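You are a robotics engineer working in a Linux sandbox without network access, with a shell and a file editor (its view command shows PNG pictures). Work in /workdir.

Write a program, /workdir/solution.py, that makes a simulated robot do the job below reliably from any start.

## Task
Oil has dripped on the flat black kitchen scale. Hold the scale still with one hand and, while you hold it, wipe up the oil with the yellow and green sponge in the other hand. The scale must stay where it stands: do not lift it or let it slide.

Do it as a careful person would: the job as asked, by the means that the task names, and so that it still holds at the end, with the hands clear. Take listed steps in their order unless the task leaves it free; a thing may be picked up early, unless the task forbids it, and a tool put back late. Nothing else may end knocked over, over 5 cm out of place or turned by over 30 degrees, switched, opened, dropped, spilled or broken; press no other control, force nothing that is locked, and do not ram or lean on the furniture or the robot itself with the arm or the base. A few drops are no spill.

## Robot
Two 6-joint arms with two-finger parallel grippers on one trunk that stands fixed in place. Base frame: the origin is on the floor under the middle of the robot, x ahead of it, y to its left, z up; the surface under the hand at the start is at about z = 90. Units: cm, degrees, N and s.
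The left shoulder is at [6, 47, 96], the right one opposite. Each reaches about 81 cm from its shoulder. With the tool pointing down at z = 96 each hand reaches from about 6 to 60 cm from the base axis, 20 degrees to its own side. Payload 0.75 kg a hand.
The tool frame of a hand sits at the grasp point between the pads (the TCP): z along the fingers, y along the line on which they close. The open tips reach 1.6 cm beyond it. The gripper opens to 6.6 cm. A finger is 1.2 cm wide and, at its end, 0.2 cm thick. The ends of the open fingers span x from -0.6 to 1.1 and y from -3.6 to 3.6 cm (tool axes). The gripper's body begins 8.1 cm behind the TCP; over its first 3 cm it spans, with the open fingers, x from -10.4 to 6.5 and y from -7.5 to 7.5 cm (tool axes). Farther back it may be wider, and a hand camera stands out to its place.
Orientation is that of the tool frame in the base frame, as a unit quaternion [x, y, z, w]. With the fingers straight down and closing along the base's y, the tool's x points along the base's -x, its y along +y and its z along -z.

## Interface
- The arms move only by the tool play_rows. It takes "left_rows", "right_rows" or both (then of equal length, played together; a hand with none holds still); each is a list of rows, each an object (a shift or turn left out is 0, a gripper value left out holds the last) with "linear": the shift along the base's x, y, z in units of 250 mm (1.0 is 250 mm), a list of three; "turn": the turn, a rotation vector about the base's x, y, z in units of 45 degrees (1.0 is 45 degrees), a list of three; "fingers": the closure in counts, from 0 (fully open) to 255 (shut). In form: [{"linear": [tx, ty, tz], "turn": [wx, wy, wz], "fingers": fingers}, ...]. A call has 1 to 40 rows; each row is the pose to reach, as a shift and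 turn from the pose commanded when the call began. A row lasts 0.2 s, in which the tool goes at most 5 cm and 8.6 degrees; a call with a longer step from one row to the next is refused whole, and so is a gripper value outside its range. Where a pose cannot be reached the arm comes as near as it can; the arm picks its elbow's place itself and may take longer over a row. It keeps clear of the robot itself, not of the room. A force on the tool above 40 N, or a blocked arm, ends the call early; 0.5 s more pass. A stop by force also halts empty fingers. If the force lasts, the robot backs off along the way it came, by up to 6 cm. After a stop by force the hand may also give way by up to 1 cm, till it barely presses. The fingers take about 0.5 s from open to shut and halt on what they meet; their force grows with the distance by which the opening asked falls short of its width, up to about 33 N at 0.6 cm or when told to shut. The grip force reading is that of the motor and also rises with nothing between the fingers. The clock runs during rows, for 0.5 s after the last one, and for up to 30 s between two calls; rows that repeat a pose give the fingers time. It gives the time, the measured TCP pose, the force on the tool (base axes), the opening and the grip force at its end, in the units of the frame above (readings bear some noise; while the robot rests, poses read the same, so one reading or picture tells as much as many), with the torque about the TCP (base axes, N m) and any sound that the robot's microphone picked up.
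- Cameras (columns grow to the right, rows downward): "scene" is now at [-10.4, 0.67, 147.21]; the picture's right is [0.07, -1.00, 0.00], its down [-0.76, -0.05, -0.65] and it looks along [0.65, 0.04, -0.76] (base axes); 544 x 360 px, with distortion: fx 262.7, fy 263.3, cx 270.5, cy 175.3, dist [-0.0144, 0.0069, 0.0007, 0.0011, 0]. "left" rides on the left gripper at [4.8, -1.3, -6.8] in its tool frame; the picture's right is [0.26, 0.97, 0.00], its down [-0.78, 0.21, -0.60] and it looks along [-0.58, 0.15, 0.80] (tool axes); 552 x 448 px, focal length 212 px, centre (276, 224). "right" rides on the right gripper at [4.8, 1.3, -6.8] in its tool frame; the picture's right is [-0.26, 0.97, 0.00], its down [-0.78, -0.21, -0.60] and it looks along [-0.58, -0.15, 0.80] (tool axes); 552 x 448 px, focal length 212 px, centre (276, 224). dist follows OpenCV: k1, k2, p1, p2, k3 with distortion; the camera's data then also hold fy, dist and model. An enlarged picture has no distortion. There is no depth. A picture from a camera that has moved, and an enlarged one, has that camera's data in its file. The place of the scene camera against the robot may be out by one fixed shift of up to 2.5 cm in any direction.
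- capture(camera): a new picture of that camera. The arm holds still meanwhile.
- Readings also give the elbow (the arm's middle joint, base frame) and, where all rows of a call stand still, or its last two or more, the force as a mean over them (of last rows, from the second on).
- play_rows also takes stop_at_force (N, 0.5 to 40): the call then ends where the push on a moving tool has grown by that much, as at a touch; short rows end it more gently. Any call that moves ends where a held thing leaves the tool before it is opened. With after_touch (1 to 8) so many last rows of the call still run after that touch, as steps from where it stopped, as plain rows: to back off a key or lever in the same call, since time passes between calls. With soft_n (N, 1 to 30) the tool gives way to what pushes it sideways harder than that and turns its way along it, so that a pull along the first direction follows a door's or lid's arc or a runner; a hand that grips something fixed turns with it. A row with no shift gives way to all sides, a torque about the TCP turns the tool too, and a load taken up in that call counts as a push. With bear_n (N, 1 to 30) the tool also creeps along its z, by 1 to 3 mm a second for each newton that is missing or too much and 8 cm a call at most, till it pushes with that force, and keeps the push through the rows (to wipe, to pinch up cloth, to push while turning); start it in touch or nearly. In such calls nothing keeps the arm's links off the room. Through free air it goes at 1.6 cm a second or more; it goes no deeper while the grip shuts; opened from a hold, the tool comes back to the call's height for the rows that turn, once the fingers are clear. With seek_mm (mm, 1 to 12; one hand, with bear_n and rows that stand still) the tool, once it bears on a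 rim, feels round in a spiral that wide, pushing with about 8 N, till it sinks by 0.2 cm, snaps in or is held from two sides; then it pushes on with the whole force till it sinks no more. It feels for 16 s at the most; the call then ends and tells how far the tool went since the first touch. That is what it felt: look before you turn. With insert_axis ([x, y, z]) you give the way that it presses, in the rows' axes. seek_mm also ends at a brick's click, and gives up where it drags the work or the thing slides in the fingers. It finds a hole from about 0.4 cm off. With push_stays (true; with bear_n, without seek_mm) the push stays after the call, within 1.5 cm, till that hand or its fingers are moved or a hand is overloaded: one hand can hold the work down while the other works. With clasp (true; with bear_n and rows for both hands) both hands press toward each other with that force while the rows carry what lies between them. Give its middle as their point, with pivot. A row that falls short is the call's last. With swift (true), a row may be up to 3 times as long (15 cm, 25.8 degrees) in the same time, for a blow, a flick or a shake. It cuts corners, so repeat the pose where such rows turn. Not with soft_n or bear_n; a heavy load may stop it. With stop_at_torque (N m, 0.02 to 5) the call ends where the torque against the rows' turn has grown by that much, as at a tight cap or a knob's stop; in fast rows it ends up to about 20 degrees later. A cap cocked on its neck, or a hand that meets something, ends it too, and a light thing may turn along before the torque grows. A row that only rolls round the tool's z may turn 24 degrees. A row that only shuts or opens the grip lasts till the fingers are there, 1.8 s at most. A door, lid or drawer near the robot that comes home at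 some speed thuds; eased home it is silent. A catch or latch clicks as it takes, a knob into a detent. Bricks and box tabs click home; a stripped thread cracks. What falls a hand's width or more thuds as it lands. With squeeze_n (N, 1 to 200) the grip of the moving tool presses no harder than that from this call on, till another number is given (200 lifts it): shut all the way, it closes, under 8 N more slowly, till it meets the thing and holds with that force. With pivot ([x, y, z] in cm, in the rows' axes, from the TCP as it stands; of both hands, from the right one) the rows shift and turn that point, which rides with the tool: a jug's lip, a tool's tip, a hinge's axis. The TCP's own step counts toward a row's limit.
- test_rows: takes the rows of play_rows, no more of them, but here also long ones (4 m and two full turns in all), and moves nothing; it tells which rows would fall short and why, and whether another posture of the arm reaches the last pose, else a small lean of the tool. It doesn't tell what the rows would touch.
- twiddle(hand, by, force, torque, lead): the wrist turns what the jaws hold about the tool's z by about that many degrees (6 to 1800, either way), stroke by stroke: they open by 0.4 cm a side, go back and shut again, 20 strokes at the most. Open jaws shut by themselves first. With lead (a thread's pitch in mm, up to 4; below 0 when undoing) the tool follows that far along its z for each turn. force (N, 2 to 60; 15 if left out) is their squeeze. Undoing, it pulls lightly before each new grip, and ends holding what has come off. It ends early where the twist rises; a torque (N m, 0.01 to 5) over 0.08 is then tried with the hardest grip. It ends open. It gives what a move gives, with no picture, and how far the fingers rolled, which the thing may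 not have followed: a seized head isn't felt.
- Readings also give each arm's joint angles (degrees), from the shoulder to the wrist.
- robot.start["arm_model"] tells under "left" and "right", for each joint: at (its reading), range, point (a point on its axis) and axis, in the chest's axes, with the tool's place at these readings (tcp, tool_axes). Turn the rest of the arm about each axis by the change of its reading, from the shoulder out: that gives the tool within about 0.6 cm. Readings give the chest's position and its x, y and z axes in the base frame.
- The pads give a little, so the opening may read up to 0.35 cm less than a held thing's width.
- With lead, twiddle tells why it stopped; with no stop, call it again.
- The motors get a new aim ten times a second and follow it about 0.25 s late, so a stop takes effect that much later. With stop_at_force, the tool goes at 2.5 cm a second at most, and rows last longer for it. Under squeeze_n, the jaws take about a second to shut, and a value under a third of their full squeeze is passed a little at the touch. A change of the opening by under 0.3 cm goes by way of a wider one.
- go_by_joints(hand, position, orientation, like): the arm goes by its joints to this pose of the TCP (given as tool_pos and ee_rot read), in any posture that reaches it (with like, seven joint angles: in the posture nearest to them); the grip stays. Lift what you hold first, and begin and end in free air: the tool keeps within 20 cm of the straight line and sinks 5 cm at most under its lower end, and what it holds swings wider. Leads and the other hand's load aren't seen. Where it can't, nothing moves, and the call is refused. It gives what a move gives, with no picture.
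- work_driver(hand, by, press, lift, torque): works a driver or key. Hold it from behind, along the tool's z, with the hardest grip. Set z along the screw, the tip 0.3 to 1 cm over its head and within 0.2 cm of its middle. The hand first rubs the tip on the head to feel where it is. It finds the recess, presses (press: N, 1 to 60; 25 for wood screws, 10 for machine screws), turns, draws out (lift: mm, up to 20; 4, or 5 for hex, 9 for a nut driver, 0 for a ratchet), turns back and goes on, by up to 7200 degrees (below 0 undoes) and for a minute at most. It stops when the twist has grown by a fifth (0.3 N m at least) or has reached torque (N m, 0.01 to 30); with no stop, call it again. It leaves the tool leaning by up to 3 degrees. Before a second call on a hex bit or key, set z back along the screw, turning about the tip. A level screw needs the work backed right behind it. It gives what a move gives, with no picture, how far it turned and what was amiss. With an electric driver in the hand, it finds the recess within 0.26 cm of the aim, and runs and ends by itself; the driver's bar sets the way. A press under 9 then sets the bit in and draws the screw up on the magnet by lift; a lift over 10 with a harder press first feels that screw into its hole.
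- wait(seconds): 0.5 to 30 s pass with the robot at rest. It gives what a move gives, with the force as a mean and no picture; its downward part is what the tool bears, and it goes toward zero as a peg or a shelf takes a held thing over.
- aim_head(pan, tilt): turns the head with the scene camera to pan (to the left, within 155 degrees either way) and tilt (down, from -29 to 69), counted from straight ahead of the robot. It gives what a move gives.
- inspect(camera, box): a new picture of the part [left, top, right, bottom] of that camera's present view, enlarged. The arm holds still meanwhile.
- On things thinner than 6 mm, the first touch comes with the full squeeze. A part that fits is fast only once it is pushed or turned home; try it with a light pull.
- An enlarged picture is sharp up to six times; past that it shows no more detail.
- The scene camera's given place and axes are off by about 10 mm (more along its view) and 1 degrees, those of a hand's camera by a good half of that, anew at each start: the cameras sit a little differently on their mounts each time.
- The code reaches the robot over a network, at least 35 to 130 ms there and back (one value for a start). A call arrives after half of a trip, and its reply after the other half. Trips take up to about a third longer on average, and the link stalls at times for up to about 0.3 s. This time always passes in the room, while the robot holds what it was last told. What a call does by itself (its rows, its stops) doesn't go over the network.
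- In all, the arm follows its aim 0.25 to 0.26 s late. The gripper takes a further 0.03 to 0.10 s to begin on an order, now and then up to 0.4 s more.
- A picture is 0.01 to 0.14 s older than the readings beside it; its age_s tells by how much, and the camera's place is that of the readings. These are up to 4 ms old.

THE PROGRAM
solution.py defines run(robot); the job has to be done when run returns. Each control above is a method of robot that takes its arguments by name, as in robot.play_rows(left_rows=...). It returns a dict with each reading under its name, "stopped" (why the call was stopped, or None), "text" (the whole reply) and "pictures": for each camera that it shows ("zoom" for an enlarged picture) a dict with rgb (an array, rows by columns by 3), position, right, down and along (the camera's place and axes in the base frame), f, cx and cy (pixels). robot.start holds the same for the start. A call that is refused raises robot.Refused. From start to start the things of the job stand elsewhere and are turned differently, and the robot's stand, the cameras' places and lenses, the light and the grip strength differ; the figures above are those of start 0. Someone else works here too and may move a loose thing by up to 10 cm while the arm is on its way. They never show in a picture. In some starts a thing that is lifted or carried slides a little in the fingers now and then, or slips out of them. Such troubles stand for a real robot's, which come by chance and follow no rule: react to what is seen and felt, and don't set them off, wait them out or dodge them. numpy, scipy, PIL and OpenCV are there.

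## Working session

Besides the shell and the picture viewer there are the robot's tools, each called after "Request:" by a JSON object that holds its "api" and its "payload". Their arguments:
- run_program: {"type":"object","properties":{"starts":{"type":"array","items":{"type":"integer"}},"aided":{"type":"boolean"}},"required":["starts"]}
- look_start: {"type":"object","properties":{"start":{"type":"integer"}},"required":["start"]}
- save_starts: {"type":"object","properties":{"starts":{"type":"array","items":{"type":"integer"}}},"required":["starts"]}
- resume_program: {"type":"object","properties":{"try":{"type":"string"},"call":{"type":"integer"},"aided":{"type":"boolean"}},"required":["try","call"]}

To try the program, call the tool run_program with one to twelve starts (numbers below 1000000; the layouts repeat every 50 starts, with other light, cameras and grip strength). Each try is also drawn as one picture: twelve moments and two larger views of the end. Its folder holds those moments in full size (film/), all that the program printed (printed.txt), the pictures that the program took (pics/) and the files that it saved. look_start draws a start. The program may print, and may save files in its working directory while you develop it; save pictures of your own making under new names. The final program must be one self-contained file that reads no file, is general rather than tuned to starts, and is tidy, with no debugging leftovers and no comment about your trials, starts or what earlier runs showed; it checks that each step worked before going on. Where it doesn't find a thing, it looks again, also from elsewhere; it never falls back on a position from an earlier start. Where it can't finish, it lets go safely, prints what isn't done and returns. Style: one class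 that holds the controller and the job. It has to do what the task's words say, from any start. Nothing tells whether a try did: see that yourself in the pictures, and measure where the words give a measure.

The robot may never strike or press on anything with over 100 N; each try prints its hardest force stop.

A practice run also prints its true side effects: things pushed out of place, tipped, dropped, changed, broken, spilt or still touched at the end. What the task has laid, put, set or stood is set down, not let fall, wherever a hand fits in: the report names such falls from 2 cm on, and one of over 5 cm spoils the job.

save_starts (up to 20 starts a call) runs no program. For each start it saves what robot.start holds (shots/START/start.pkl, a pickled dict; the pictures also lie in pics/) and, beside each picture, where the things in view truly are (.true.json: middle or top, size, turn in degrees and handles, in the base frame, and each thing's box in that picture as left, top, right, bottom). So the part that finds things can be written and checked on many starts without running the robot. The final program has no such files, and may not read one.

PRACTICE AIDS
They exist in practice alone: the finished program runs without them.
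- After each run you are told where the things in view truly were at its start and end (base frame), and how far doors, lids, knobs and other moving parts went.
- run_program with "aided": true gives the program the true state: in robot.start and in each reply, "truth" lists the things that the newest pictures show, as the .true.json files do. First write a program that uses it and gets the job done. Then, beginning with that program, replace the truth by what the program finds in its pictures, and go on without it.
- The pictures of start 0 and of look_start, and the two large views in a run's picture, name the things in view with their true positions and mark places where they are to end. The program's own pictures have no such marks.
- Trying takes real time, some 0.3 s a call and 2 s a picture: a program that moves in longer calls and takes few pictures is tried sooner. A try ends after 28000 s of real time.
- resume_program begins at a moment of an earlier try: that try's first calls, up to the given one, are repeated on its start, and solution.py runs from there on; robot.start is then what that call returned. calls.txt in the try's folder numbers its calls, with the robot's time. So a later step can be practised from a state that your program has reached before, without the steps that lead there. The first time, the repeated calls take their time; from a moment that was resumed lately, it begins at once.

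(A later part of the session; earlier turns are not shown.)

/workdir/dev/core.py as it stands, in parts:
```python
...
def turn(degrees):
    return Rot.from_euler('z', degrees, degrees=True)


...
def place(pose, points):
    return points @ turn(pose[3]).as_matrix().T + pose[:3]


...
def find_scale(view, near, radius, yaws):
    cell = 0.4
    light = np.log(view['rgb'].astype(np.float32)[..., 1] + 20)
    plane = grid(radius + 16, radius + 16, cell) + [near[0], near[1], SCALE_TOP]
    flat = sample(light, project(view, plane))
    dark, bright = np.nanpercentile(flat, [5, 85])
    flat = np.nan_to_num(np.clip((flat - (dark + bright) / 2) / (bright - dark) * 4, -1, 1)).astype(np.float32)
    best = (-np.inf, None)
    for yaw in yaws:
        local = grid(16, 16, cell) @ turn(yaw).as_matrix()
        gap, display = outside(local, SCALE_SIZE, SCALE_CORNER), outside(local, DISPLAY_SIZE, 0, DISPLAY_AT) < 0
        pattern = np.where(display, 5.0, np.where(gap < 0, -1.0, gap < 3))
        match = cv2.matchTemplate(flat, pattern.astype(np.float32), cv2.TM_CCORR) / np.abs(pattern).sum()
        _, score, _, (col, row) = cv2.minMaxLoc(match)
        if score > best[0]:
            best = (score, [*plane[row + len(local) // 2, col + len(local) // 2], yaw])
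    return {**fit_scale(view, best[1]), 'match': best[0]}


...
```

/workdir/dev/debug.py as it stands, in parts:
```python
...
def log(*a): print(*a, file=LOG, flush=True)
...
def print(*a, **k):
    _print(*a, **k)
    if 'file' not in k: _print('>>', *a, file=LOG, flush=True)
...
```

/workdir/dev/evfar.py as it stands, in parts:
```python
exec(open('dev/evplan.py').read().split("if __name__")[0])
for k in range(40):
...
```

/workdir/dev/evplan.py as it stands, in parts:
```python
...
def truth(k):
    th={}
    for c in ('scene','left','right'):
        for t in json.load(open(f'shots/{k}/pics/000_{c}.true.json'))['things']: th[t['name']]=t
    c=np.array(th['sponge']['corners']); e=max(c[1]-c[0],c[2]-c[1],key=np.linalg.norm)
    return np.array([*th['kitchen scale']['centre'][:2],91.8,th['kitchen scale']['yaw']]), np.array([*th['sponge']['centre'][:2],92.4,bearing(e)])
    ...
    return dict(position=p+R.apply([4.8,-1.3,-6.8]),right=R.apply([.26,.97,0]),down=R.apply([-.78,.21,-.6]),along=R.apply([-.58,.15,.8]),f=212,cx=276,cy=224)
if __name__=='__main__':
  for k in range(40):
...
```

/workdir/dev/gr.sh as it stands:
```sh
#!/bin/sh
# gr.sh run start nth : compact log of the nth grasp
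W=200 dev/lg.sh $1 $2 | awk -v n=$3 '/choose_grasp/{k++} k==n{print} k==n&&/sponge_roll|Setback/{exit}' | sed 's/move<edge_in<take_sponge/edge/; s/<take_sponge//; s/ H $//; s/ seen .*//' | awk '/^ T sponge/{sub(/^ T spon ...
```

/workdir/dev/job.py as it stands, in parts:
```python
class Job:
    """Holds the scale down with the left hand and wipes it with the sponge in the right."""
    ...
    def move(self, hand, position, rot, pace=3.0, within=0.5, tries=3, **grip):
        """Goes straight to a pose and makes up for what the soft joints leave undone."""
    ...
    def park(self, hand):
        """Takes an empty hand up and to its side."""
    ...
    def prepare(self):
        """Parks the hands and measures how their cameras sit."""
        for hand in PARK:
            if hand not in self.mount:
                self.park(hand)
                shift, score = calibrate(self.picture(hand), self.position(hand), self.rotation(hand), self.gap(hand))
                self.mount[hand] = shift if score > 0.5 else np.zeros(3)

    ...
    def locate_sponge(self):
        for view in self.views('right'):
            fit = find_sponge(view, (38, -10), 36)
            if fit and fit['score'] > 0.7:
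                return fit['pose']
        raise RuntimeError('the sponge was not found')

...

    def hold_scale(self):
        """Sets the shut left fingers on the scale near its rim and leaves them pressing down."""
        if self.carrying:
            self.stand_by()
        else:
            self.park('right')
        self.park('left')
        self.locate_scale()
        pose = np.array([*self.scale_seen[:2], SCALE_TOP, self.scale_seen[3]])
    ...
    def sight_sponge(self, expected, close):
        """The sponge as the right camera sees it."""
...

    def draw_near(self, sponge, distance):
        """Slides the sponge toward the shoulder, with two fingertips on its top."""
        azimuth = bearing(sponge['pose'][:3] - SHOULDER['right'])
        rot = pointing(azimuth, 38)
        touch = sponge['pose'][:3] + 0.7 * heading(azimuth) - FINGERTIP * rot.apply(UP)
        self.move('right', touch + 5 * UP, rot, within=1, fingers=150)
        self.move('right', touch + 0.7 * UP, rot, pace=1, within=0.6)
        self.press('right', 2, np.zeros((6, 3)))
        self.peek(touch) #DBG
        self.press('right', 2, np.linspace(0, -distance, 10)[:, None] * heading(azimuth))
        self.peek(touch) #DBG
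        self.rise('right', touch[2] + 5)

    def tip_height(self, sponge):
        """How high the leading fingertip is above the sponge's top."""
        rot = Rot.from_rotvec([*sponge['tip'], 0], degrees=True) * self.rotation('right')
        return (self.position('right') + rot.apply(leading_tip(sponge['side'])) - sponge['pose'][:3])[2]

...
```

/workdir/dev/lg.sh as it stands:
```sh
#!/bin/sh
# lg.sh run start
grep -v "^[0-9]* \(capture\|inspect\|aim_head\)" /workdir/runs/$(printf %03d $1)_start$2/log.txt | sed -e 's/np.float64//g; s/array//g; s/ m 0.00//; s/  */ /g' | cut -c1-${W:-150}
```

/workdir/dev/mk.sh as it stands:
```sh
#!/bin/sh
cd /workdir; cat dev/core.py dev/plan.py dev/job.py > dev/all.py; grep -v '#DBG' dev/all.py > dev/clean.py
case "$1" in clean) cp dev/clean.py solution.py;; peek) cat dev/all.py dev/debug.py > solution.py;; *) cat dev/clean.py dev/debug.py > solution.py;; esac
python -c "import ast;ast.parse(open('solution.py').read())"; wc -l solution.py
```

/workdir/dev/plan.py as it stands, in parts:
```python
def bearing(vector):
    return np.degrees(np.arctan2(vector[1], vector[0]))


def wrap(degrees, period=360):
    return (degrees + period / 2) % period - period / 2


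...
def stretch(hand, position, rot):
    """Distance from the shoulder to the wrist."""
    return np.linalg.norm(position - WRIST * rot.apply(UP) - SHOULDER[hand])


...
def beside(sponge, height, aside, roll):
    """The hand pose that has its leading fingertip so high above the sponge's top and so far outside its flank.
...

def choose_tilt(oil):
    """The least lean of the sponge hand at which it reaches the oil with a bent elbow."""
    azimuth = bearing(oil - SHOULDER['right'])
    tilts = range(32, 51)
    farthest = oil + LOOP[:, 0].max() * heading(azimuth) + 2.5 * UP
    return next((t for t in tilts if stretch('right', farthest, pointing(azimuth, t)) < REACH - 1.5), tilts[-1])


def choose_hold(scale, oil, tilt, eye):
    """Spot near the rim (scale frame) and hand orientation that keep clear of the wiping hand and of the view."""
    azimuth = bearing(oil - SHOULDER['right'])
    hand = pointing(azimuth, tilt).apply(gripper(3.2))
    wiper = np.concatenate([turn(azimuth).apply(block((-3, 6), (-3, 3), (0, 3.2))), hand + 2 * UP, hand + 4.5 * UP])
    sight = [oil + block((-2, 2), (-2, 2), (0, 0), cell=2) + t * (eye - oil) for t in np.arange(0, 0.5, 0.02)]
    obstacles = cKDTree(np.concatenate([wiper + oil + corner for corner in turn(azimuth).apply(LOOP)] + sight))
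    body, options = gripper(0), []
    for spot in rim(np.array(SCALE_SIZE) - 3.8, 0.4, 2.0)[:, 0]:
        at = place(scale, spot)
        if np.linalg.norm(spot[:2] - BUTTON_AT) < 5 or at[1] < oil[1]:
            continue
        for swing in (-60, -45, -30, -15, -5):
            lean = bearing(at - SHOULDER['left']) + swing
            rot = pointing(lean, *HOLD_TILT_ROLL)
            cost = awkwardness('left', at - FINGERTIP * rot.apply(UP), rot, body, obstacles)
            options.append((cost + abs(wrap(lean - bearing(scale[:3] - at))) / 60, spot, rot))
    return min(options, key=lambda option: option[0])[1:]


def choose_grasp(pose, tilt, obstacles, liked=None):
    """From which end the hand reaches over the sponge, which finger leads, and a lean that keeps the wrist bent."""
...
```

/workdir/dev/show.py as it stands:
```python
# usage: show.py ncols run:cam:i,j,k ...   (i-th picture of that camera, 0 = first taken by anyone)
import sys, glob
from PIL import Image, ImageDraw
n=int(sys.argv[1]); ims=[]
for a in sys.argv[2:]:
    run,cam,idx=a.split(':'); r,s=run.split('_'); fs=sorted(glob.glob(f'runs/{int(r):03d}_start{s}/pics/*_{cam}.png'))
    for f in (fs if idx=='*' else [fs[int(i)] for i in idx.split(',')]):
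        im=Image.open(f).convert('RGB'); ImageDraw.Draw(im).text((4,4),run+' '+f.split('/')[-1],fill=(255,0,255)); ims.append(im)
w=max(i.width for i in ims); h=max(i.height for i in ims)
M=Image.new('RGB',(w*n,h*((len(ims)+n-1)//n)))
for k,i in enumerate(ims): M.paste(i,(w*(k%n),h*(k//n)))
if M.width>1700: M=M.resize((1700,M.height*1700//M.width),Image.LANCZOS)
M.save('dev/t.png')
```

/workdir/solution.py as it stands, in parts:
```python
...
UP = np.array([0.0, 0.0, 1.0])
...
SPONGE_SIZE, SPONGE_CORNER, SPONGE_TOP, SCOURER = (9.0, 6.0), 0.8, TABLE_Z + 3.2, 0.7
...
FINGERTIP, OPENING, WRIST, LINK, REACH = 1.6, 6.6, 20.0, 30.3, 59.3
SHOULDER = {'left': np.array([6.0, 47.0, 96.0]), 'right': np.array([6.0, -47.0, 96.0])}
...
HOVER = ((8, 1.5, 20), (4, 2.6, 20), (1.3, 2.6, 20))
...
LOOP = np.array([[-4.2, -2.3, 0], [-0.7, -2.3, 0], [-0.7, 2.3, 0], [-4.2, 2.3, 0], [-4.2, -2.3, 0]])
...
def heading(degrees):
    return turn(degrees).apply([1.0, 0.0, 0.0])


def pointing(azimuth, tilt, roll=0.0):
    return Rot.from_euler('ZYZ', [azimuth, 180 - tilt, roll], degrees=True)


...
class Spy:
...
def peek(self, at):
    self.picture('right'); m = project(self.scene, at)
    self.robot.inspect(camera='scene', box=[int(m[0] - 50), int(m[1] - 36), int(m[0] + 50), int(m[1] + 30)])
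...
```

Request:
{"api": "run_program", "payload": {"starts": [16,1,32,0,5,24], "aided": true}}

```text
start 16: the program ran to its end; ended at 115 s after 79 calls; force stops 0; side effects: none; picture: runs/019_start16/film.png
truly, at the start (base frame, cm): sponge middle [45.8, -24.6, 91.6]; kitchen scale middle [43.1, -1.0, 90.9], turned -150.0 degrees; kitchen scale tare button middle [34.0, 3.7, 91.9], slid to -0.0 (shut 0.0, open 0.2); cordless stick blender middle [67.5, -43.5, 108.5], turned -90.0 degrees; jug of lye solution middle [64.0, 25.0, 97.2], turned 110.0 degrees; saucepan of soap batter middle [68.5, -36.4, 96.3], turned -90.0 degrees
truly, at the end (base frame, cm): sponge middle [43.4, -23.8, 91.6]; kitchen scale middle [43.1, -1.1, 90.9], turned -151.0 degrees; splash goggles middle [56.6, 44.1, 91.9], turned -87.0 degrees; kitchen scale tare button middle [34.1, 3.7, 91.9], slid to -0.0 (shut 0.0, open 0.2); cordless stick blender middle [67.5, -43.5, 108.5], turned -90.0 degrees; jug of lye solution middle [64.0, 25.0, 97.2], turned 110.0 degrees; lid middle [68.0, 49.0, 113.3], turned -70.0 degrees; bottle of olive oil middle [68.0, 49.0, 101.9], turned -70.0 degrees
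truly, parts that move: kitchen scale tare button slides from 0 (shut) to 2 (open) mm: -0 at the start, -0 to -0 on the way, -0 at the end; induction plate heat dial turns from 210 (shut) to 0 (open) degrees: 210 at the start, 210 to 210 on the way, 210 at the end
Done: wiping up the oil.
Done: putting the sponge back.
Done: taking the hands away.

start 1: the program ran to its end; ended at 91 s after 70 calls; force stops 0; side effects: none; picture: runs/019_start1/film.png
truly, at the start (base frame, cm): sponge middle [42.6, -6.5, 91.6]; kitchen scale middle [43.0, 10.0, 90.9], turned -90.0 degrees; kitchen scale tare button middle [34.4, 4.5, 91.9], slid to -0.0 (shut 0.0, open 0.2); jug of lye solution middle [64.0, 35.0, 97.2], turned 110.0 degrees; splash goggles middle [56.6, 54.1, 91.9], turned -87.0 degrees
truly, at the end (base frame, cm): sponge middle [42.6, -6.5, 91.6]; kitchen scale middle [43.1, 9.9, 90.9], turned -90.0 degrees; kitchen scale tare button middle [34.5, 4.4, 91.9], slid to -0.0 (shut 0.0, open 0.2); splash goggles middle [56.6, 54.1, 91.9], turned -87.0 degrees; jug of lye solution middle [64.0, 35.0, 97.2], turned 110.0 degrees; cordless stick blender middle [67.5, -33.5, 108.5], turned -90.0 degrees
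truly, parts that move: kitchen scale tare button slides from 0 (shut) to 2 (open) mm: -0 at the start, -0 to -0 on the way, -0 at the end
Done: wiping up the oil.
Done: putting the sponge back.
Done: taking the hands away.

start 32: the program ran to its end; ended at 93 s after 70 calls; force stops 0; side effects: none; picture: runs/019_start32/film.png
truly, at the start (base frame, cm): sponge middle [45.0, -22.0, 91.6]; kitchen scale middle [48.5, 10.0, 90.9], turned 99.0 degrees; kitchen scale tare button middle [56.2, 16.7, 91.9], slid to -0.0 (shut 0.0, open 0.2); probe thermometer middle [63.0, -87.1, 90.9], turned -90.0 degrees
truly, at the end (base frame, cm): sponge middle [43.0, -21.1, 91.6]; kitchen scale middle [48.6, 9.9, 90.9], turned 99.0 degrees; splash goggles middle [61.6, 54.1, 91.9], turned -87.0 degrees; jug of lye solution middle [69.0, 35.0, 97.2], turned 110.0 degrees; cordless stick blender middle [72.5, -33.5, 108.5], turned -90.0 degrees
truly, parts that move: kitchen scale tare button slides from 0 (shut) to 2 (open) mm: -0 at the start, -0 to -0 on the way, -0 at the end
Done: wiping up the oil.
Done: putting the sponge back.
Done: taking the hands away.

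start 0: the program ran to its end; ended at 213 s after 155 calls; force stops 0; side effects: none; picture: runs/019_start0/film.png
truly, at the start (base frame, cm): sponge middle [47.0, -7.9, 91.6]; kitchen scale middle [43.0, 10.0, 90.9], turned -90.0 degrees; kitchen scale tare button middle [34.4, 4.5, 91.9], slid to -0.0 (shut 0.0, open 0.2); probe thermometer middle [58.0, -87.1, 90.9], turned -90.0 degrees; spatula with a wooden handle middle [73.5, -68.5, 90.6], turned -178.0 degrees
truly, at the end (base frame, cm): sponge middle [43.5, -8.0, 91.6]; kitchen scale middle [43.2, 9.9, 90.9], turned -90.0 degrees; kitchen scale tare button middle [34.6, 4.4, 91.9], slid to -0.0 (shut 0.0, open 0.2); splash goggles middle [56.6, 54.1, 91.9], turned -87.0 degrees; jug of lye solution middle [64.0, 35.0, 97.2], turned 110.0 degrees; cordless stick blender middle [67.5, -33.5, 108.5], turned -90.0 degrees
truly, parts that move: kitchen scale tare button slides from 0 (shut) to 2 (open) mm: -0 at the start, -0 to -0 on the way, -0 at the end
Setback: the sponge lay too far back.
Setback: the sponge lay too far back.
Setback: the sponge lay too far back.
Setback: the sponge lay too far back.
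Setback: the sponge lay too far back.
Done: wiping up the oil.
Done: putting the sponge back.
Done: taking the hands away.

start 5: the program ran to its end; ended at 123 s after 91 calls; force stops 0; side effects: none; picture: runs/019_start5/film.png
truly, at the start (base frame, cm): sponge middle [44.9, -11.5, 91.6]; kitchen scale middle [41.3, 9.6, 90.9], turned -107.0 degrees; kitchen scale tare button middle [31.5, 6.9, 91.9], slid to -0.0 (shut 0.0, open 0.2); jug of lye solution middle [64.0, 35.0, 97.2], turned 110.0 degrees
truly, at the end (base frame, cm): sponge middle [42.5, -12.1, 91.6]; kitchen scale middle [41.4, 9.4, 90.9], turned -108.0 degrees; kitchen scale tare button middle [31.5, 6.9, 91.9], slid to -0.0 (shut 0.0, open 0.2); splash goggles middle [56.6, 54.1, 91.9], turned -87.0 degrees; jug of lye solution middle [64.0, 35.0, 97.2], turned 110.0 degrees; cordless stick blender middle [67.5, -33.5, 108.5], turned -90.0 degrees; saucepan of soap batter middle [68.5, -26.5, 96.3], turned -90.0 degrees
truly, parts that move: kitchen scale tare button slides from 0 (shut) to 2 (open) mm: -0 at the start, -0 to -0 on the way, -0 at the end
Setback: the sponge lay too far back.
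Done: wiping up the oil.
Done: putting the sponge back.
Done: taking the hands away.

start 24: the program ran to its end; ended at 120 s after 90 calls; force stops 0; side effects: none; picture: runs/019_start24/film.png
truly, at the start (base frame, cm): sponge middle [44.9, -10.0, 91.6]; kitchen scale middle [43.0, 5.0, 90.9], turned -90.0 degrees; kitchen scale tare button middle [34.4, -0.5, 91.9], slid to -0.0 (shut 0.0, open 0.2); cordless stick blender middle [67.5, -38.5, 108.5], turned -90.0 degrees; jug of lye solution middle [64.0, 30.0, 97.2], turned 110.0 degrees; saucepan of soap batter middle [68.5, -31.4, 96.3], turned -90.0 degrees
truly, at the end (base frame, cm): sponge middle [42.5, -9.5, 91.6]; kitchen scale middle [43.2, 4.9, 90.9], turned -90.0 degrees; splash goggles middle [56.6, 49.1, 91.9], turned -87.0 degrees; cordless stick blender middle [67.5, -38.5, 108.5], turned -90.0 degrees; jug of lye solution middle [64.0, 30.0, 97.2], turned 110.0 degrees; kitchen scale tare button middle [34.6, -0.7, 91.9], slid to -0.0 (shut 0.0, open 0.2); saucepan of soap batter middle [68.5, -31.4, 96.3], turned -90.0 degrees
truly, parts that move: kitchen scale tare button slides from 0 (shut) to 2 (open) mm: -0 at the start, -0 to -0 on the way, -0 at the end
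Setback: the sponge lay too far back.
Done: wiping up the oil.
Done: putting the sponge back.
Done: taking the hands away.
```

```bash
cd /workdir; dev/gr.sh 19 0 1 | cut -c1-170; dev/gr.sh 19 0 2 | cut -c1-170;  dev/gr.sh 19 24 1 | cut -c1-170; python dev/show.py 4 19_0:zoom:1,2,3,4 19_0:right:3,4,6,7
```

```text
 choose_grasp (([ 47.74, -8.66, 93.2 , 101.49]), 37, 1, 59)
move r [ 46.62 -15.19 103.73] st 48.3 F [-15.4, -5.7, -3.6] 
 fit_sponge [ 46.66 -8.41 94.03 101.4 ] tip [0.89 1.81] sc 1.00
move<draw_near r [ 46.49 -8.73 100.26] st 47.9 F [-11.4, -11.5, -3.3] gap 2.7 0.0
move<draw_near r [46.47 -8.48 96.38] st 46.3 F [0.2, 1.1, 6.8] gap 2.7 0.2
press<draw_near r [46.47 -8.48 95.56] st 46.0 F [0.6, 2.6, 6.6] gap 2.7 0.0
press<draw_near r [ 43.15 -11.66 93.76] st 41.0 F [8.4, 10.2, 6.4] gap 2.7 0.0 || [44.9, -10.1, 92.9] top 97.6 yaw -60
move<rise<draw_near r [ 42.77 -12. 98.07] st 43.1 F [0.9, 1.3, -9.6] gap 2.7 0.0 || [47.1, -7.8, 91.6] top 93.2 yaw -81
move<rise<draw_near r [ 43.19 -11.57 100.31] st 43.7 F [4.8, 6.2, -3.8] gap 2.7 0.0
>> Setback: the sponge lay too far back.

 choose_grasp (([47.86, -8.54, 93.2 , 99.63]), 37, 1, 57)
move r [ 46.3 -14.84 103.98] st 47.9 F [-15.1, -5.6, -4.4] 
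 fit_sponge [46.79 -8.22 94.05 99.61] tip [1.05 1.86] sc 1.00
move<draw_near r [ 46.77 -8.73 100.36] st 48.2 F [-8.8, -10.7, -1.7] gap 2.7 0.1
move<draw_near r [46.76 -8.29 96.5 ] st 46.8 F [1.3, 0.3, 6.0] gap 2.7 0.1
press<draw_near r [46.75 -8.28 95.96] st 46.6 F [2.1, 0.5, 6.9] gap 2.7 0.0
press<draw_near r [ 43.3 -11.38 93.88] st 41.4 F [9.6, 9.2, 5.7] gap 2.7 0.2 || [45.1, -9.9, 92.9] top 97.6 yaw -69 || [45.0, -9.9, 92.9] top 97.6 yaw -69
move<rise<draw_near r [ 42.91 -11.66 98.14] st 43.4 F [1.2, 1.6, -8.5] gap 2.7 0.1 || [47.0, -8.0, 91.6] top 93.2 yaw -81
move<rise<draw_near r [ 43.32 -11.29 100.18] st 44.0 F [1.3, 3.0, -8.4] gap 2.7 0.1
>> Setback: the sponge lay too far back.

 choose_grasp (([ 45.96, -10.16, 93.2 , 100.94]), 32, 1, 58)
move r [ 44.54 -15.77 103.84] st 46.9 F [-15.6, -7.1, -6.3] 
 fit_sponge [ 45.21 -10.72 95.01 96.64] tip [-4.38 -1.81] sc 1.00
move<draw_near r [ 45.09 -10.87 101.29] st 46.3 F [-9.7, -11.6, -2.2] gap 2.7 0.0
move<draw_near r [ 45.11 -10.79 97.56] st 44.2 F [1.6, 2.9, 7.0] gap 2.7 0.1
move<draw_near r [ 45.08 -10.9 96.82] st 44.1 F [2.0, 1.7, 6.0] gap 2.7 0.0
press<draw_near r [ 45.02 -10.95 96.08] st 43.8 F [3.5, 1.8, 7.1] gap 2.7 0.0
press<draw_near r [ 42.72 -13.07 94.31] st 40.2 F [13.0, 11.0, 6.4] gap 2.7 0.2 || [43.5, -11.1, 92.1] top 95.4 yaw -75
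move<rise<draw_near r [ 42.44 -13.43 99.22] st 42.7 F [-1.6, -1.1, -10.5] gap 2.7 0.1 || [43.4, -11.9, 91.6] top 93.2 yaw -84
move<rise<draw_near r [ 42.73 -12.96 101.36] st 43.3 F [1.4, -0.5, -9.1] gap 2.7 0.0
>> Setback: the sponge lay too far back.
```

View /workdir/dev/t.png

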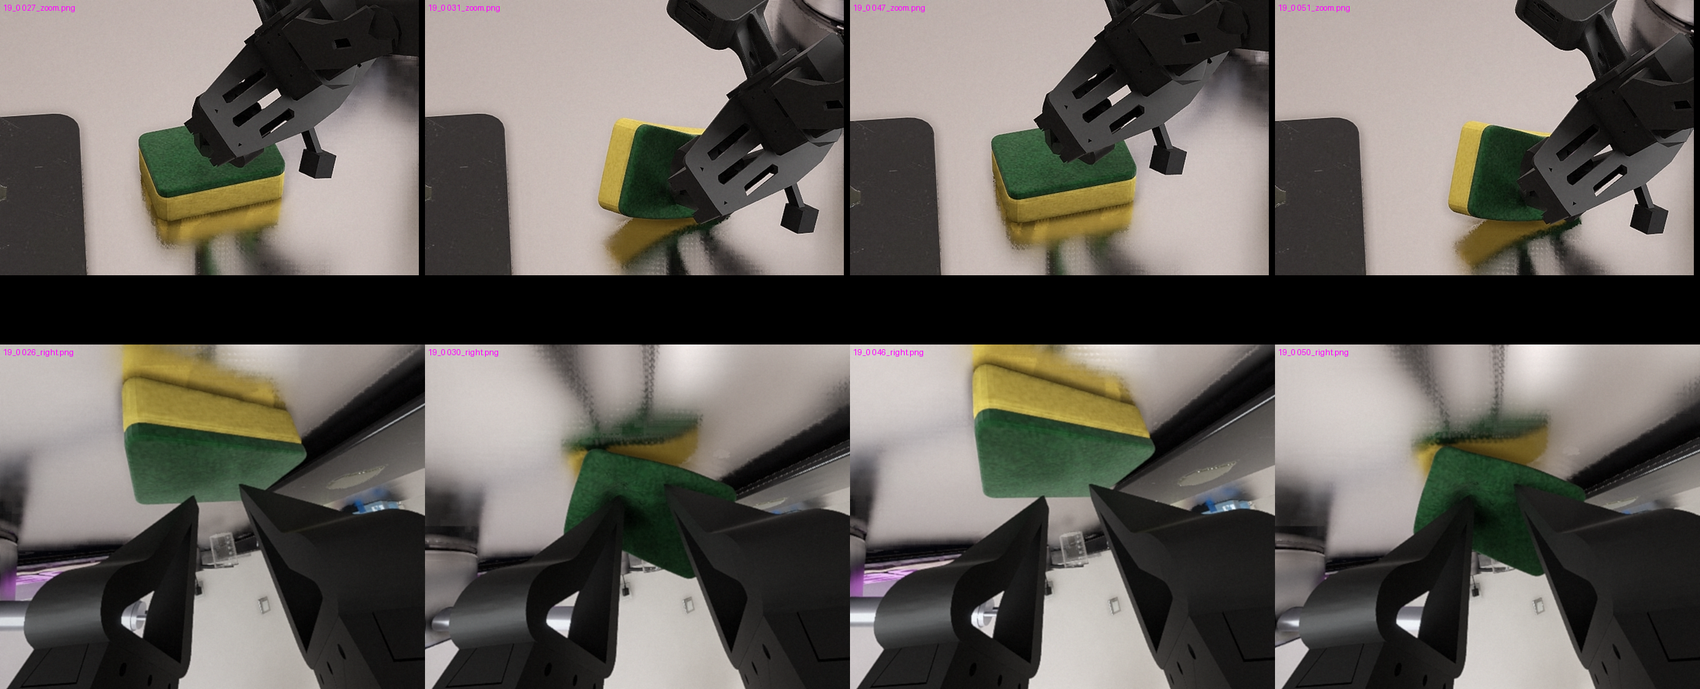

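```bash
cd /workdir; python - <<'E'
j=open('dev/job.py').read()
a=j.index("    def draw_near"); b=j.index("    def tip_height")
j=j[:a]+'''    def draw_near(self, sponge, distance):
        """Hooks two fingertips behind the sponge's far side and slides it toward the robot."""
        middle, yaw = sponge['pose'][:3], sponge['pose'][3]
        quarters = round((bearing(middle - SHOULDER['right']) / 2 - yaw) / 90)
        azimuth = yaw + 90 * quarters
        out = heading(azimuth)
        edge = middle + SPONGE_SIZE[quarters % 2] / 2 * out
        rot = pointing(azimuth, least_tilt(edge + 2 * out + 4 * UP, azimuth, HOOK_TILT))
        edge -= FINGERTIP * rot.apply(UP)
        self.move('right', edge + 2.8 * out + 4 * UP, rot, within=1, fingers=150)
        for beyond, height in ((2.8, 1), (2, -0.6), (1.2, -1.2), (0.6 - distance / 2, -1.4), (0.6 - distance, -1.6),
                               (2 - distance, -1), (2.5 - distance, 4)):
            self.move('right', edge + beyond * out + height * UP, rot, pace=0.7, tries=1)
            self.peek(middle) if height < -1.1 else 0 #DBG

'''+j[b:]
open('dev/job.py','w').write(j)
p=open('dev/plan.py').read()
a=p.index("def choose_tilt"); b=p.index("def choose_hold")
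p=p[:a]+'''def least_tilt(position, azimuth, least):
    """The least lean of the right hand at which it reaches a position with a bent elbow."""
    tilts = range(least, 51)
    return next((t for t in tilts if stretch('right', position, pointing(azimuth, t)) < REACH - 1.5), tilts[-1])


def choose_tilt(oil):
    """The lean of the hand that wipes."""
    azimuth = bearing(oil - SHOULDER['right'])
    return least_tilt(oil + LOOP[:, 0].max() * heading(azimuth) + 2.5 * UP, azimuth, 32)


'''+p[b:]
open('dev/plan.py','w').write(p)
E
cat > dev/test_hook.py <<'E'

def run(robot):
    global HOOK_TILT
    j = Job(Spy(robot)); j.mount['left'] = 0; j.prepare()
    for HOOK_TILT in (26, 40):
        j.park('right')
        pose = j.locate_sponge(); pose[2] = SPONGE_TOP
        sponge = choose_grasp(pose, 36, cKDTree([[0, 0, 0]]))
        j.move('right', *beside(sponge, *HOVER[0]), within=1.5)
        sponge = j.sight_sponge(sponge, close=False)
        j.draw_near(sponge, 4)
    j.park('right')
E
dev/mk.sh peek; cat dev/test_hook.py >> solution.py
```

```text
823 solution.py
```

Request:
{"api": "run_program", "payload": {"starts": [0,24,5,15], "aided": true}}

```text
start 0: the program ran to its end; ended at 58 s after 44 calls; force stops 0; side effects: none; picture: runs/020_start0/film.png
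truly, at the start (base frame, cm): sponge middle [47.0, -7.9, 91.6]; kitchen scale middle [43.0, 10.0, 90.9], turned -90.0 degrees; kitchen scale tare button middle [34.4, 4.5, 91.9], slid to -0.0 (shut 0.0, open 0.2); probe thermometer middle [58.0, -87.1, 90.9], turned -90.0 degrees; spatula with a wooden handle middle [73.5, -68.5, 90.6], turned -178.0 degrees
truly, at the end (base frame, cm): sponge middle [36.2, -9.3, 91.6]; kitchen scale middle [43.0, 10.0, 90.9], turned -90.0 degrees; kitchen scale tare button middle [34.4, 4.5, 91.9], slid to -0.0 (shut 0.0, open 0.2); cordless stick blender middle [67.5, -33.5, 108.5], turned -90.0 degrees
truly, parts that move: kitchen scale tare button slides from 0 (shut) to 2 (open) mm: -0 at the start, -0 to -0 on the way, -0 at the end

start 24: the program ran to its end; ended at 57 s after 45 calls; force stops 0; side effects: none; picture: runs/020_start24/film.png
truly, at the start (base frame, cm): sponge middle [44.9, -10.0, 91.6]; kitchen scale middle [43.0, 5.0, 90.9], turned -90.0 degrees; kitchen scale tare button middle [34.4, -0.5, 91.9], slid to -0.0 (shut 0.0, open 0.2); cordless stick blender middle [67.5, -38.5, 108.5], turned -90.0 degrees; jug of lye solution middle [64.0, 30.0, 97.2], turned 110.0 degrees; saucepan of soap batter middle [68.5, -31.4, 96.3], turned -90.0 degrees
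truly, at the end (base frame, cm): sponge middle [43.6, -10.4, 91.6]; kitchen scale middle [43.0, 5.0, 90.9], turned -90.0 degrees; kitchen scale tare button middle [34.4, -0.5, 91.9], slid to -0.0 (shut 0.0, open 0.2); cordless stick blender middle [67.5, -38.5, 108.5], turned -90.0 degrees; jug of lye solution middle [64.0, 30.0, 97.2], turned 110.0 degrees; saucepan of soap batter middle [68.5, -31.4, 96.3], turned -90.0 degrees
truly, parts that move: kitchen scale tare button slides from 0 (shut) to 2 (open) mm: -0 at the start, -0 to -0 on the way, -0 at the end

start 5: the program ran to its end; ended at 56 s after 45 calls; force stops 0; side effects: none; picture: runs/020_start5/film.png
truly, at the start (base frame, cm): sponge middle [44.9, -11.5, 91.6]; kitchen scale middle [41.3, 9.6, 90.9], turned -107.0 degrees; kitchen scale tare button middle [31.5, 6.9, 91.9], slid to -0.0 (shut 0.0, open 0.2); jug of lye solution middle [64.0, 35.0, 97.2], turned 110.0 degrees
truly, at the end (base frame, cm): sponge middle [36.4, -17.8, 91.6]; kitchen scale middle [41.3, 9.6, 90.9], turned -107.0 degrees; kitchen scale tare button middle [31.5, 6.9, 91.9], slid to -0.0 (shut 0.0, open 0.2); jug of lye solution middle [64.0, 35.0, 97.2], turned 110.0 degrees; cordless stick blender middle [67.5, -33.5, 108.5], turned -90.0 degrees
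truly, parts that move: kitchen scale tare button slides from 0 (shut) to 2 (open) mm: -0 at the start, -0 to -0 on the way, -0 at the end

start 15: the program ran to its end; ended at 48 s after 44 calls; force stops 0; side effects: none; picture: runs/020_start15/film.png
truly, at the start (base frame, cm): sponge middle [46.9, -13.2, 91.6]; kitchen scale middle [44.6, 4.1, 90.9], turned -85.0 degrees; kitchen scale tare button middle [36.5, -2.2, 91.9], slid to -0.0 (shut 0.0, open 0.2); probe thermometer middle [58.0, -92.1, 90.9], turned -90.0 degrees; jug of lye solution middle [64.0, 30.0, 97.2], turned 110.0 degrees
truly, at the end (base frame, cm): sponge middle [36.8, -13.9, 91.6]; kitchen scale middle [44.6, 4.1, 90.9], turned -85.0 degrees; kitchen scale tare button middle [36.5, -2.2, 91.9], slid to -0.0 (shut 0.0, open 0.2); cordless stick blender middle [67.5, -38.5, 108.5], turned -90.0 degrees; jug of lye solution middle [64.0, 30.0, 97.2], turned 110.0 degrees; saucepan of soap batter middle [68.5, -31.4, 96.3], turned -90.0 degrees
truly, parts that move: kitchen scale tare button slides from 0 (shut) to 2 (open) mm: -0 at the start, -0 to -0 on the way, -0 at the end
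```

```bash
cd /workdir; for s in 0 24; do dev/gr.sh 20 $s 1 | cut -c1-150 | sed 's/move<draw_near//; s/F \[[^]]*\]//; s/gap [0-9. ]*//'; done;  dev/gr.sh 20 24 2 | cut -c1-150 | sed 's/move<draw_near//; s/F \[[^]]*\]//; s/gap [0-9. ]*//'; for s in 5 15; do grep "T sponge" runs/020_start$s/log.txt | cut -c16- | tr '\n' ';'; echo; done; python dev/show.py 6 20_0:right:3,4,5 20_24:right:3,4,5,7,8,9 20_5:right:3,4,5
```

```text
 choose_grasp (([ 47.79, -8.67, 93.2 , 101.35]), 36, 1, 59)
move r [ 46.72 -14.72 104. ] st 48.6   - 
 fit_sponge [ 46.7 -8.39 94.03 101.38] tip [0.98 1.77] sc 1.00
 r [51.76 -7.54 99.37] st 57.3  - 
 r [51.7 -7.21 96.62] st 56.4  - 
 r [51.07 -7.65 93.13] st 55.0  -  || [46.9, -8.0, 91.7] top 93.4 yaw -79
 r [50.11 -7.63 93.84] st 54.3  -  || [46.0, -8.0, 91.6] top 93.2 yaw -80
 r [47.5 -8.24 94.09] st 52.1  -  || [43.4, -8.5, 91.6] top 93.2 yaw -80
 r [45.73 -8.58 94.02] st 50.6  -  || [41.7, -8.8, 91.6] top 93.2 yaw -81
 r [46.65 -8.25 96.01] st 51.6  - 
 r [47.49 -8.3 99.89] st 54.0  - 
park r [47.49 -8.31 99.91] st 54.0   - 
move<rise<park r [ 47.55 -8.28 101.77] st 54.9   - 
move<park r [ 28.39 -39.69 110.56] st 41.8   - 
 fit_sponge [42.42 -9.57 94.45 99.46] tip [ 0. -0.] sc 1.00

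 choose_grasp (([ 45.98, -10.18, 93.2 , 101.01]), 36, 1, 58)
move r [ 44.59 -16.36 103.31] st 46.1   - 
 fit_sponge [ 45.37 -10.81 95.09 96.76] tip [-4.48 -1.72] sc 1.00
 r [ 50.63 -10.37 100.61] st 55.7  - 
 r [ 50.43 -10.01 97.07] st 54.2  - 
 r [ 49.67 -10.24 94.56] st 53.1  - 
 r [ 48.88 -10.42 95.36] st 52.3  - 
 r [ 46.42 -10.82 95.49] st 50.4  - 
 r [ 44.19 -10.82 94.96] st 48.9  - 
 r [ 45.38 -10.95 96.43] st 49.7  - 
 r [ 46.14 -10.51 101.29] st 52.5  - 
park r [ 46.18 -10.54 101.27] st 52.5   - 
move<rise<park r [ 46.22 -10.55 101.77] st 52.8   - 
move<park r [ 28.64 -39.74 110.45] st 41.8   - 
 fit_sponge [ 46.04 -10.18 96.58 101.05] tip [0. 0.] sc 1.00

 choose_grasp (([ 46.04, -10.18, 93.2 , 101.05]), 36, 1, 58)
move r [ 44.49 -16.56 103.52] st 46.0   - 
 fit_sponge [ 45.36 -10.83 95.13 96.79] tip [-4.46 -1.66] sc 1.00
 r [ 50.18 -10.35 100.23] st 51.5  - 
 r [50.26 -9.94 98.04] st 50.4  - 
 r [ 49.39 -10.57 95.24] st 48.8  - 
 r [ 48.44 -10.46 93.98] st 48.1  - 
 r [ 46.04 -10.68 94.62] st 46.5  -  || [43.6, -10.4, 91.6] top 93.2 yaw -72
 r [ 43.82 -10.98 94.95] st 45.0  - 
 r [ 44.94 -11.14 95.91] st 45.6  - 
 r [ 45.92 -10.41 99.98] st 48.4  - 
park r [ 45.88 -10.44 100.07] st 48.4   - 
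move<rise<park r [ 46.04 -10.33 101.58] st 49.4   - 
move<park r [ 28.6 -39.82 112.14] st 42.9   - 
move<park r [ 27.69 -40.16 109.96] st 40.9   - 
[44.9, -11.5, 91.6] top 93.2 yaw -56;[44.4, -11.9, 91.6] top 93.4 yaw -56;[42.2, -13.5, 91.6] top 93.2 yaw -56;[40.6, -14.7, 91.6] top 93.2 yaw -56;[40.4, -15.0, 91.6] top 93.3 yaw -56;[38.0, -16.7, 91.6] top 93.3 yaw -56;[36.4, -17.8, 91.6] top 93.3 yaw -56;[36.4, -17.8, 91.6] top 93.2 yaw -55;
[46.9, -13.2, 91.6] top 93.2 yaw 4;[46.0, -13.0, 91.6] top 93.2 yaw 6;[43.9, -13.3, 91.6] top 93.2 yaw 6;[43.8, -13.3, 91.6] top 93.2 yaw 6;[41.9, -13.5, 91.6] top 93.2 yaw 6;[41.6, -13.5, 91.6] top 93.2 yaw 6;[39.1, -13.9, 91.6] top 93.4 yaw 6;[36.8, -14.0, 91.6] top 93.3 yaw 6;[36.8, -13.9, 91.6] top 93.2 yaw 5;
```

View /workdir/dev/t.png

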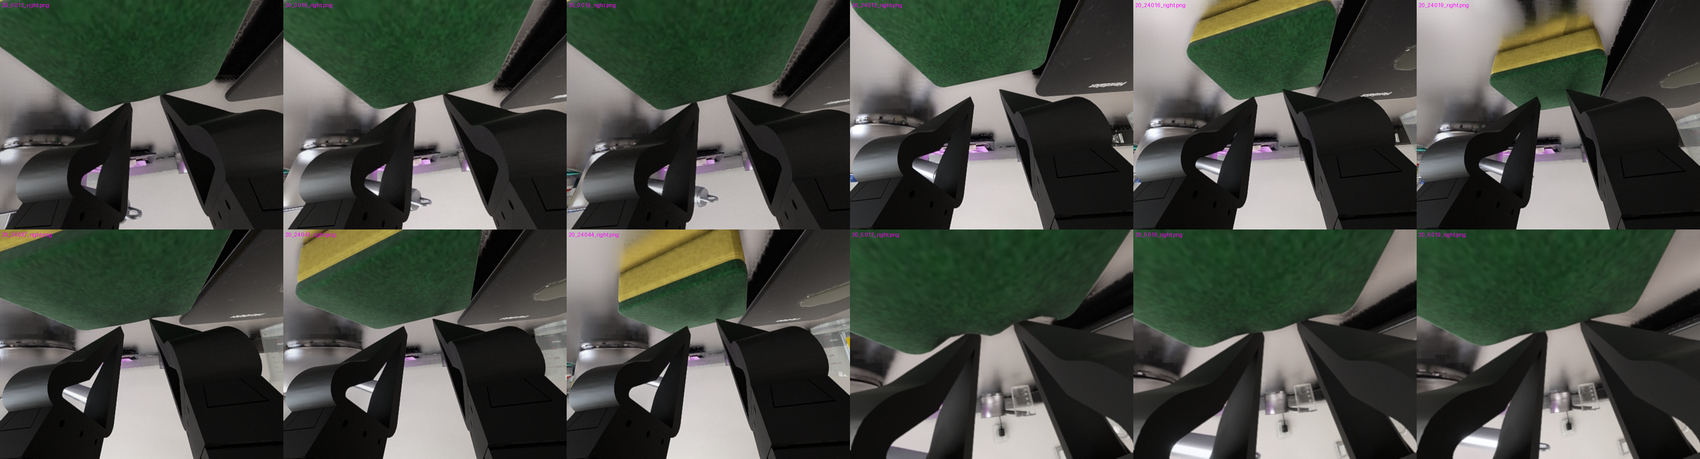

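```bash
cd /workdir; cat > dev/sm.py <<'E'
import sys,glob,re
num=lambda s:[float(x) for x in re.findall(r'-?\d+\.?\d*',s.replace('np.float64',''))]
for d in sorted(glob.glob(f'/workdir/runs/{int(sys.argv[1]):03d}_*')):
    out=d.split('start')[-1]+':'; T=[0]*5; gap=0; prev=''; low=9; z=0; opened=False
    for l in open(d+'/log.txt'):
        if 'T sponge' in l:
            T=num(l)
            if opened: out+=f' ->{T[2]},{T[3]} y{T[4]:.0f}'; opened=False
        m=re.search(r' r \[(.*?)\].* gap (\S+)',l)
        if m:
            g=float(m.group(2)); z=num(m.group(1))[2]
            if 'wipe_round' in l: low=min(low,g)
            if 'set_down' in l and g>6.4 and gap<6.4: out+=f' | rel c{T[2]} t{T[3]}'; opened=True
            gap=g
        if 'choose_grasp' in l: v=num(l); out+=f'\n   G t{v[4]:.0f} tw{v[6]:.0f} y{T[4]:.0f}'
        elif 'fit_sponge' in l:
            v=num(l)
            if 'sight_nudged' in prev: out+=f' nudged sc{v[6]:.2f} dz{v[2]-lastz:.1f} dyaw{(v[3]-lasty+90)%180-90:.0f}'
            if 'set_down' in prev: out+=f' sc{v[6]:.2f} dz{v[2]-lastz:.1f}'
            else: lastz,lasty=v[2],v[3]
        elif 'sponge_roll' in l: out+=f' roll {l.split()[1][:4]} gap {gap} c{T[2]} y{T[4]:.0f}'
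        elif 'find_oil' in l:
            out+=' oil'+str([a for a in re.findall(r'\((\d+\.\d+), array',l)]).replace("'",'')+(f' g{low}' if low<9 else ''); low=9
        elif '>> Setback' in l or '>> Not' in l: out+=' !!'+l[12:].strip()
        prev=l
    print(out)
E
python dev/sm.py 19
```

```text
0: oil[19.61]
   G t37 tw59 y-79 !!the sponge lay too far back.
   G t37 tw57 y-81 !!the sponge lay too far back.
   G t37 tw58 y-81 !!the sponge lay too far back.
   G t37 tw55 y-84 !!the sponge lay too far back.
   G t37 tw49 y-90 !!the sponge lay too far back.
   G t37 tw47 y88 nudged sc0.99 dz-0.0 dyaw2 roll -0.6 gap 4.43 c96.0 y-89 oil[19.76] oil[] g4.15 | rel c94.1 t97.8 ->91.6,93.2 y-80 sc0.96 dz0.1
1: oil[19.13]
   G t41 tw-59 y-12 nudged sc0.97 dz-0.1 dyaw-6 roll 5.63 gap 4.44 c95.3 y-22 oil[17.62, 1.78] oil[0.99] g4.31 | rel c94.1 t97.8 ->91.6,93.2 y-19 sc0.98 dz-0.1
16: oil[19.61]
   G t32 tw-85 y-58 nudged sc0.96 dz-0.2 dyaw-6 roll 16.4 gap 4.15 c94.5 y-68 oil[19.45, 0.43] oil[5.03] g3.7 oil[] g3.58 | rel c95.3 t99.2 ->91.6,93.2 y-53 sc1.00 dz-1.7
24: oil[19.32]
   G t32 tw58 y-79 !!the sponge lay too far back.
   G t32 tw55 y-84 nudged sc0.99 dz0.1 dyaw5 roll 2.41 gap 4.45 c95.2 y-78 oil[17.15, 0.74] oil[0.12] g3.99 | rel c94.6 t98.3 ->91.6,93.2 y-77 sc0.99 dz-0.4
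32: oil[18.41]
   G t43 tw-88 y-54 nudged sc0.95 dz-0.0 dyaw-5 roll 16.7 gap 3.89 c94.7 y-61 oil[17.68, 2.15] oil[2.71] g3.58 | rel c94.3 t98.5 ->91.6,93.2 y-74 sc1.00 dz-0.4
5: oil[18.43]
   G t40 tw-100 y-56 !!the sponge lay too far back.
   G t40 tw-100 y-57 nudged sc0.98 dz0.0 dyaw-4 roll 5.62 gap 3.82 c95.9 y-64 oil[16.77, 1.58] oil[0.68] g3.63 | rel c93.9 t97.5 ->91.6,93.2 y-61 sc1.00 dz0.4
```

```bash
cd /workdir; cat > dev/evwipe.py <<'E'
exec(open('dev/evplan.py').read().split("if __name__")[0])
import glob,re
num=lambda s:[float(x) for x in re.findall(r'-?\d+\.?\d*',s.replace('np.float64',''))]
for r in sys.argv[1:]:
  for d in sorted(glob.glob(f'runs/{int(r):03d}_*')):
    k=int(d.split('start')[-1])
    if k%50>=40: continue
    sc,_=truth(k%50); oil=place(sc,np.array([0,2.3,0])); az=bearing(oil-SHOULDER['right']); L=open(d+'/log.txt').read().split('\n'); n=0
    for i,l in enumerate(L):
        if 'fit_scale' in l and 'hold_scale' in L[i-1] and 'capture' in L[i-1]: fs=np.array(num(l))
        if 'fit_sponge' in l and 'nudged' in L[i-1]: tip=num(l)[4:6]
        if 'press<wipe_round' in l:
            n+=1
            if n==1 and 'T sponge' in L[i+1]:
                T=np.array(num(L[i+1])); p=np.array(num(l)[2:5])
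                print(k,'sponge-oil',turn(-az).apply(T[:3]-oil)[:2],'tcp-oil',turn(-az).apply(p-oil),'top-c %.1f'%(T[3]-T[2]),'yaw %.0f'%wrap(T[4]-az,180),'| left err',fs[:3]-sc[:3],'tip',fs[4:6],'| right tip',np.array(tip))
E
python dev/evwipe.py 19 18
```

```text
0 sponge-oil [-2.9 -2.2] tcp-oil [-4.5 -2.2  2.6] top-c 1.6 yaw -0 | left err [-0.1 -0.2 -0.3] tip [-1.6 -0. ] | right tip [0.7 1.2]
1 sponge-oil [-1.3 -2.9] tcp-oil [-3.1 -2.3  2.7] top-c 1.6 yaw -3 | left err [ 0.5  0.9 -0.2] tip [ 0.5 -2.8] | right tip [-2.1  1.1]
16 sponge-oil [-1.8 -3.5] tcp-oil [-3.3 -2.2  2.2] top-c 2.4 yaw -11 | left err [ 0.1 -0.  -0.5] tip [-0.8 -0.9] | right tip [6.3 7.1]
24 sponge-oil [-1.1 -1. ] tcp-oil [-3.3 -2.   2.7] top-c 1.7 yaw 8 | left err [ 0.3  0.8 -0.3] tip [-0.8 -2. ] | right tip [-4.8 -1.9]
32 sponge-oil [-1.2 -3.2] tcp-oil [-3.  -2.5  2.8] top-c 2.0 yaw -3 | left err [0.8 0.8 0.5] tip [ 1.6 -1.2] | right tip [1.  2.8]
5 sponge-oil [ 0.1 -2. ] tcp-oil [-1.7 -2.   2.9] top-c 1.6 yaw -3 | left err [1.  1.6 0.4] tip [ 5.1 -3.2] | right tip [ 0.1 -1.8]
1 sponge-oil [-1.1 -2.2] tcp-oil [-3.1 -1.7  2.5] top-c 1.6 yaw 2 | left err [ 0.5  1.  -0.3] tip [ 0.5 -2.8] | right tip [ 0.1 -1.8]
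11 sponge-oil [-1.8 -1.5] tcp-oil [-4.1 -2.6  2.1] top-c 1.7 yaw 8 | left err [0.  0.  0.3] tip [-0.3  0.2] | right tip [ 0.1 -1.8]
16 sponge-oil [-1.5 -2.1] tcp-oil [-3.2 -2.3  2.9] top-c 1.8 yaw -19 | left err [ 0.1 -0.  -0.5] tip [-0.8 -0.9] | right tip [ 0.1 -1.8]
32 sponge-oil [-1.2 -3.1] tcp-oil [-3.1 -2.5  3.2] top-c 1.8 yaw -7 | left err [0.8 0.8 0.4] tip [ 1.9 -1.3] | right tip [ 0.1 -1.8]
5 sponge-oil [ 0.2 -2.2] tcp-oil [-1.9 -2.   3. ] top-c 1.6 yaw -7 | left err [1.  1.6 0.4] tip [ 5.2 -3.3] | right tip [ 0.1 -1.8]
```

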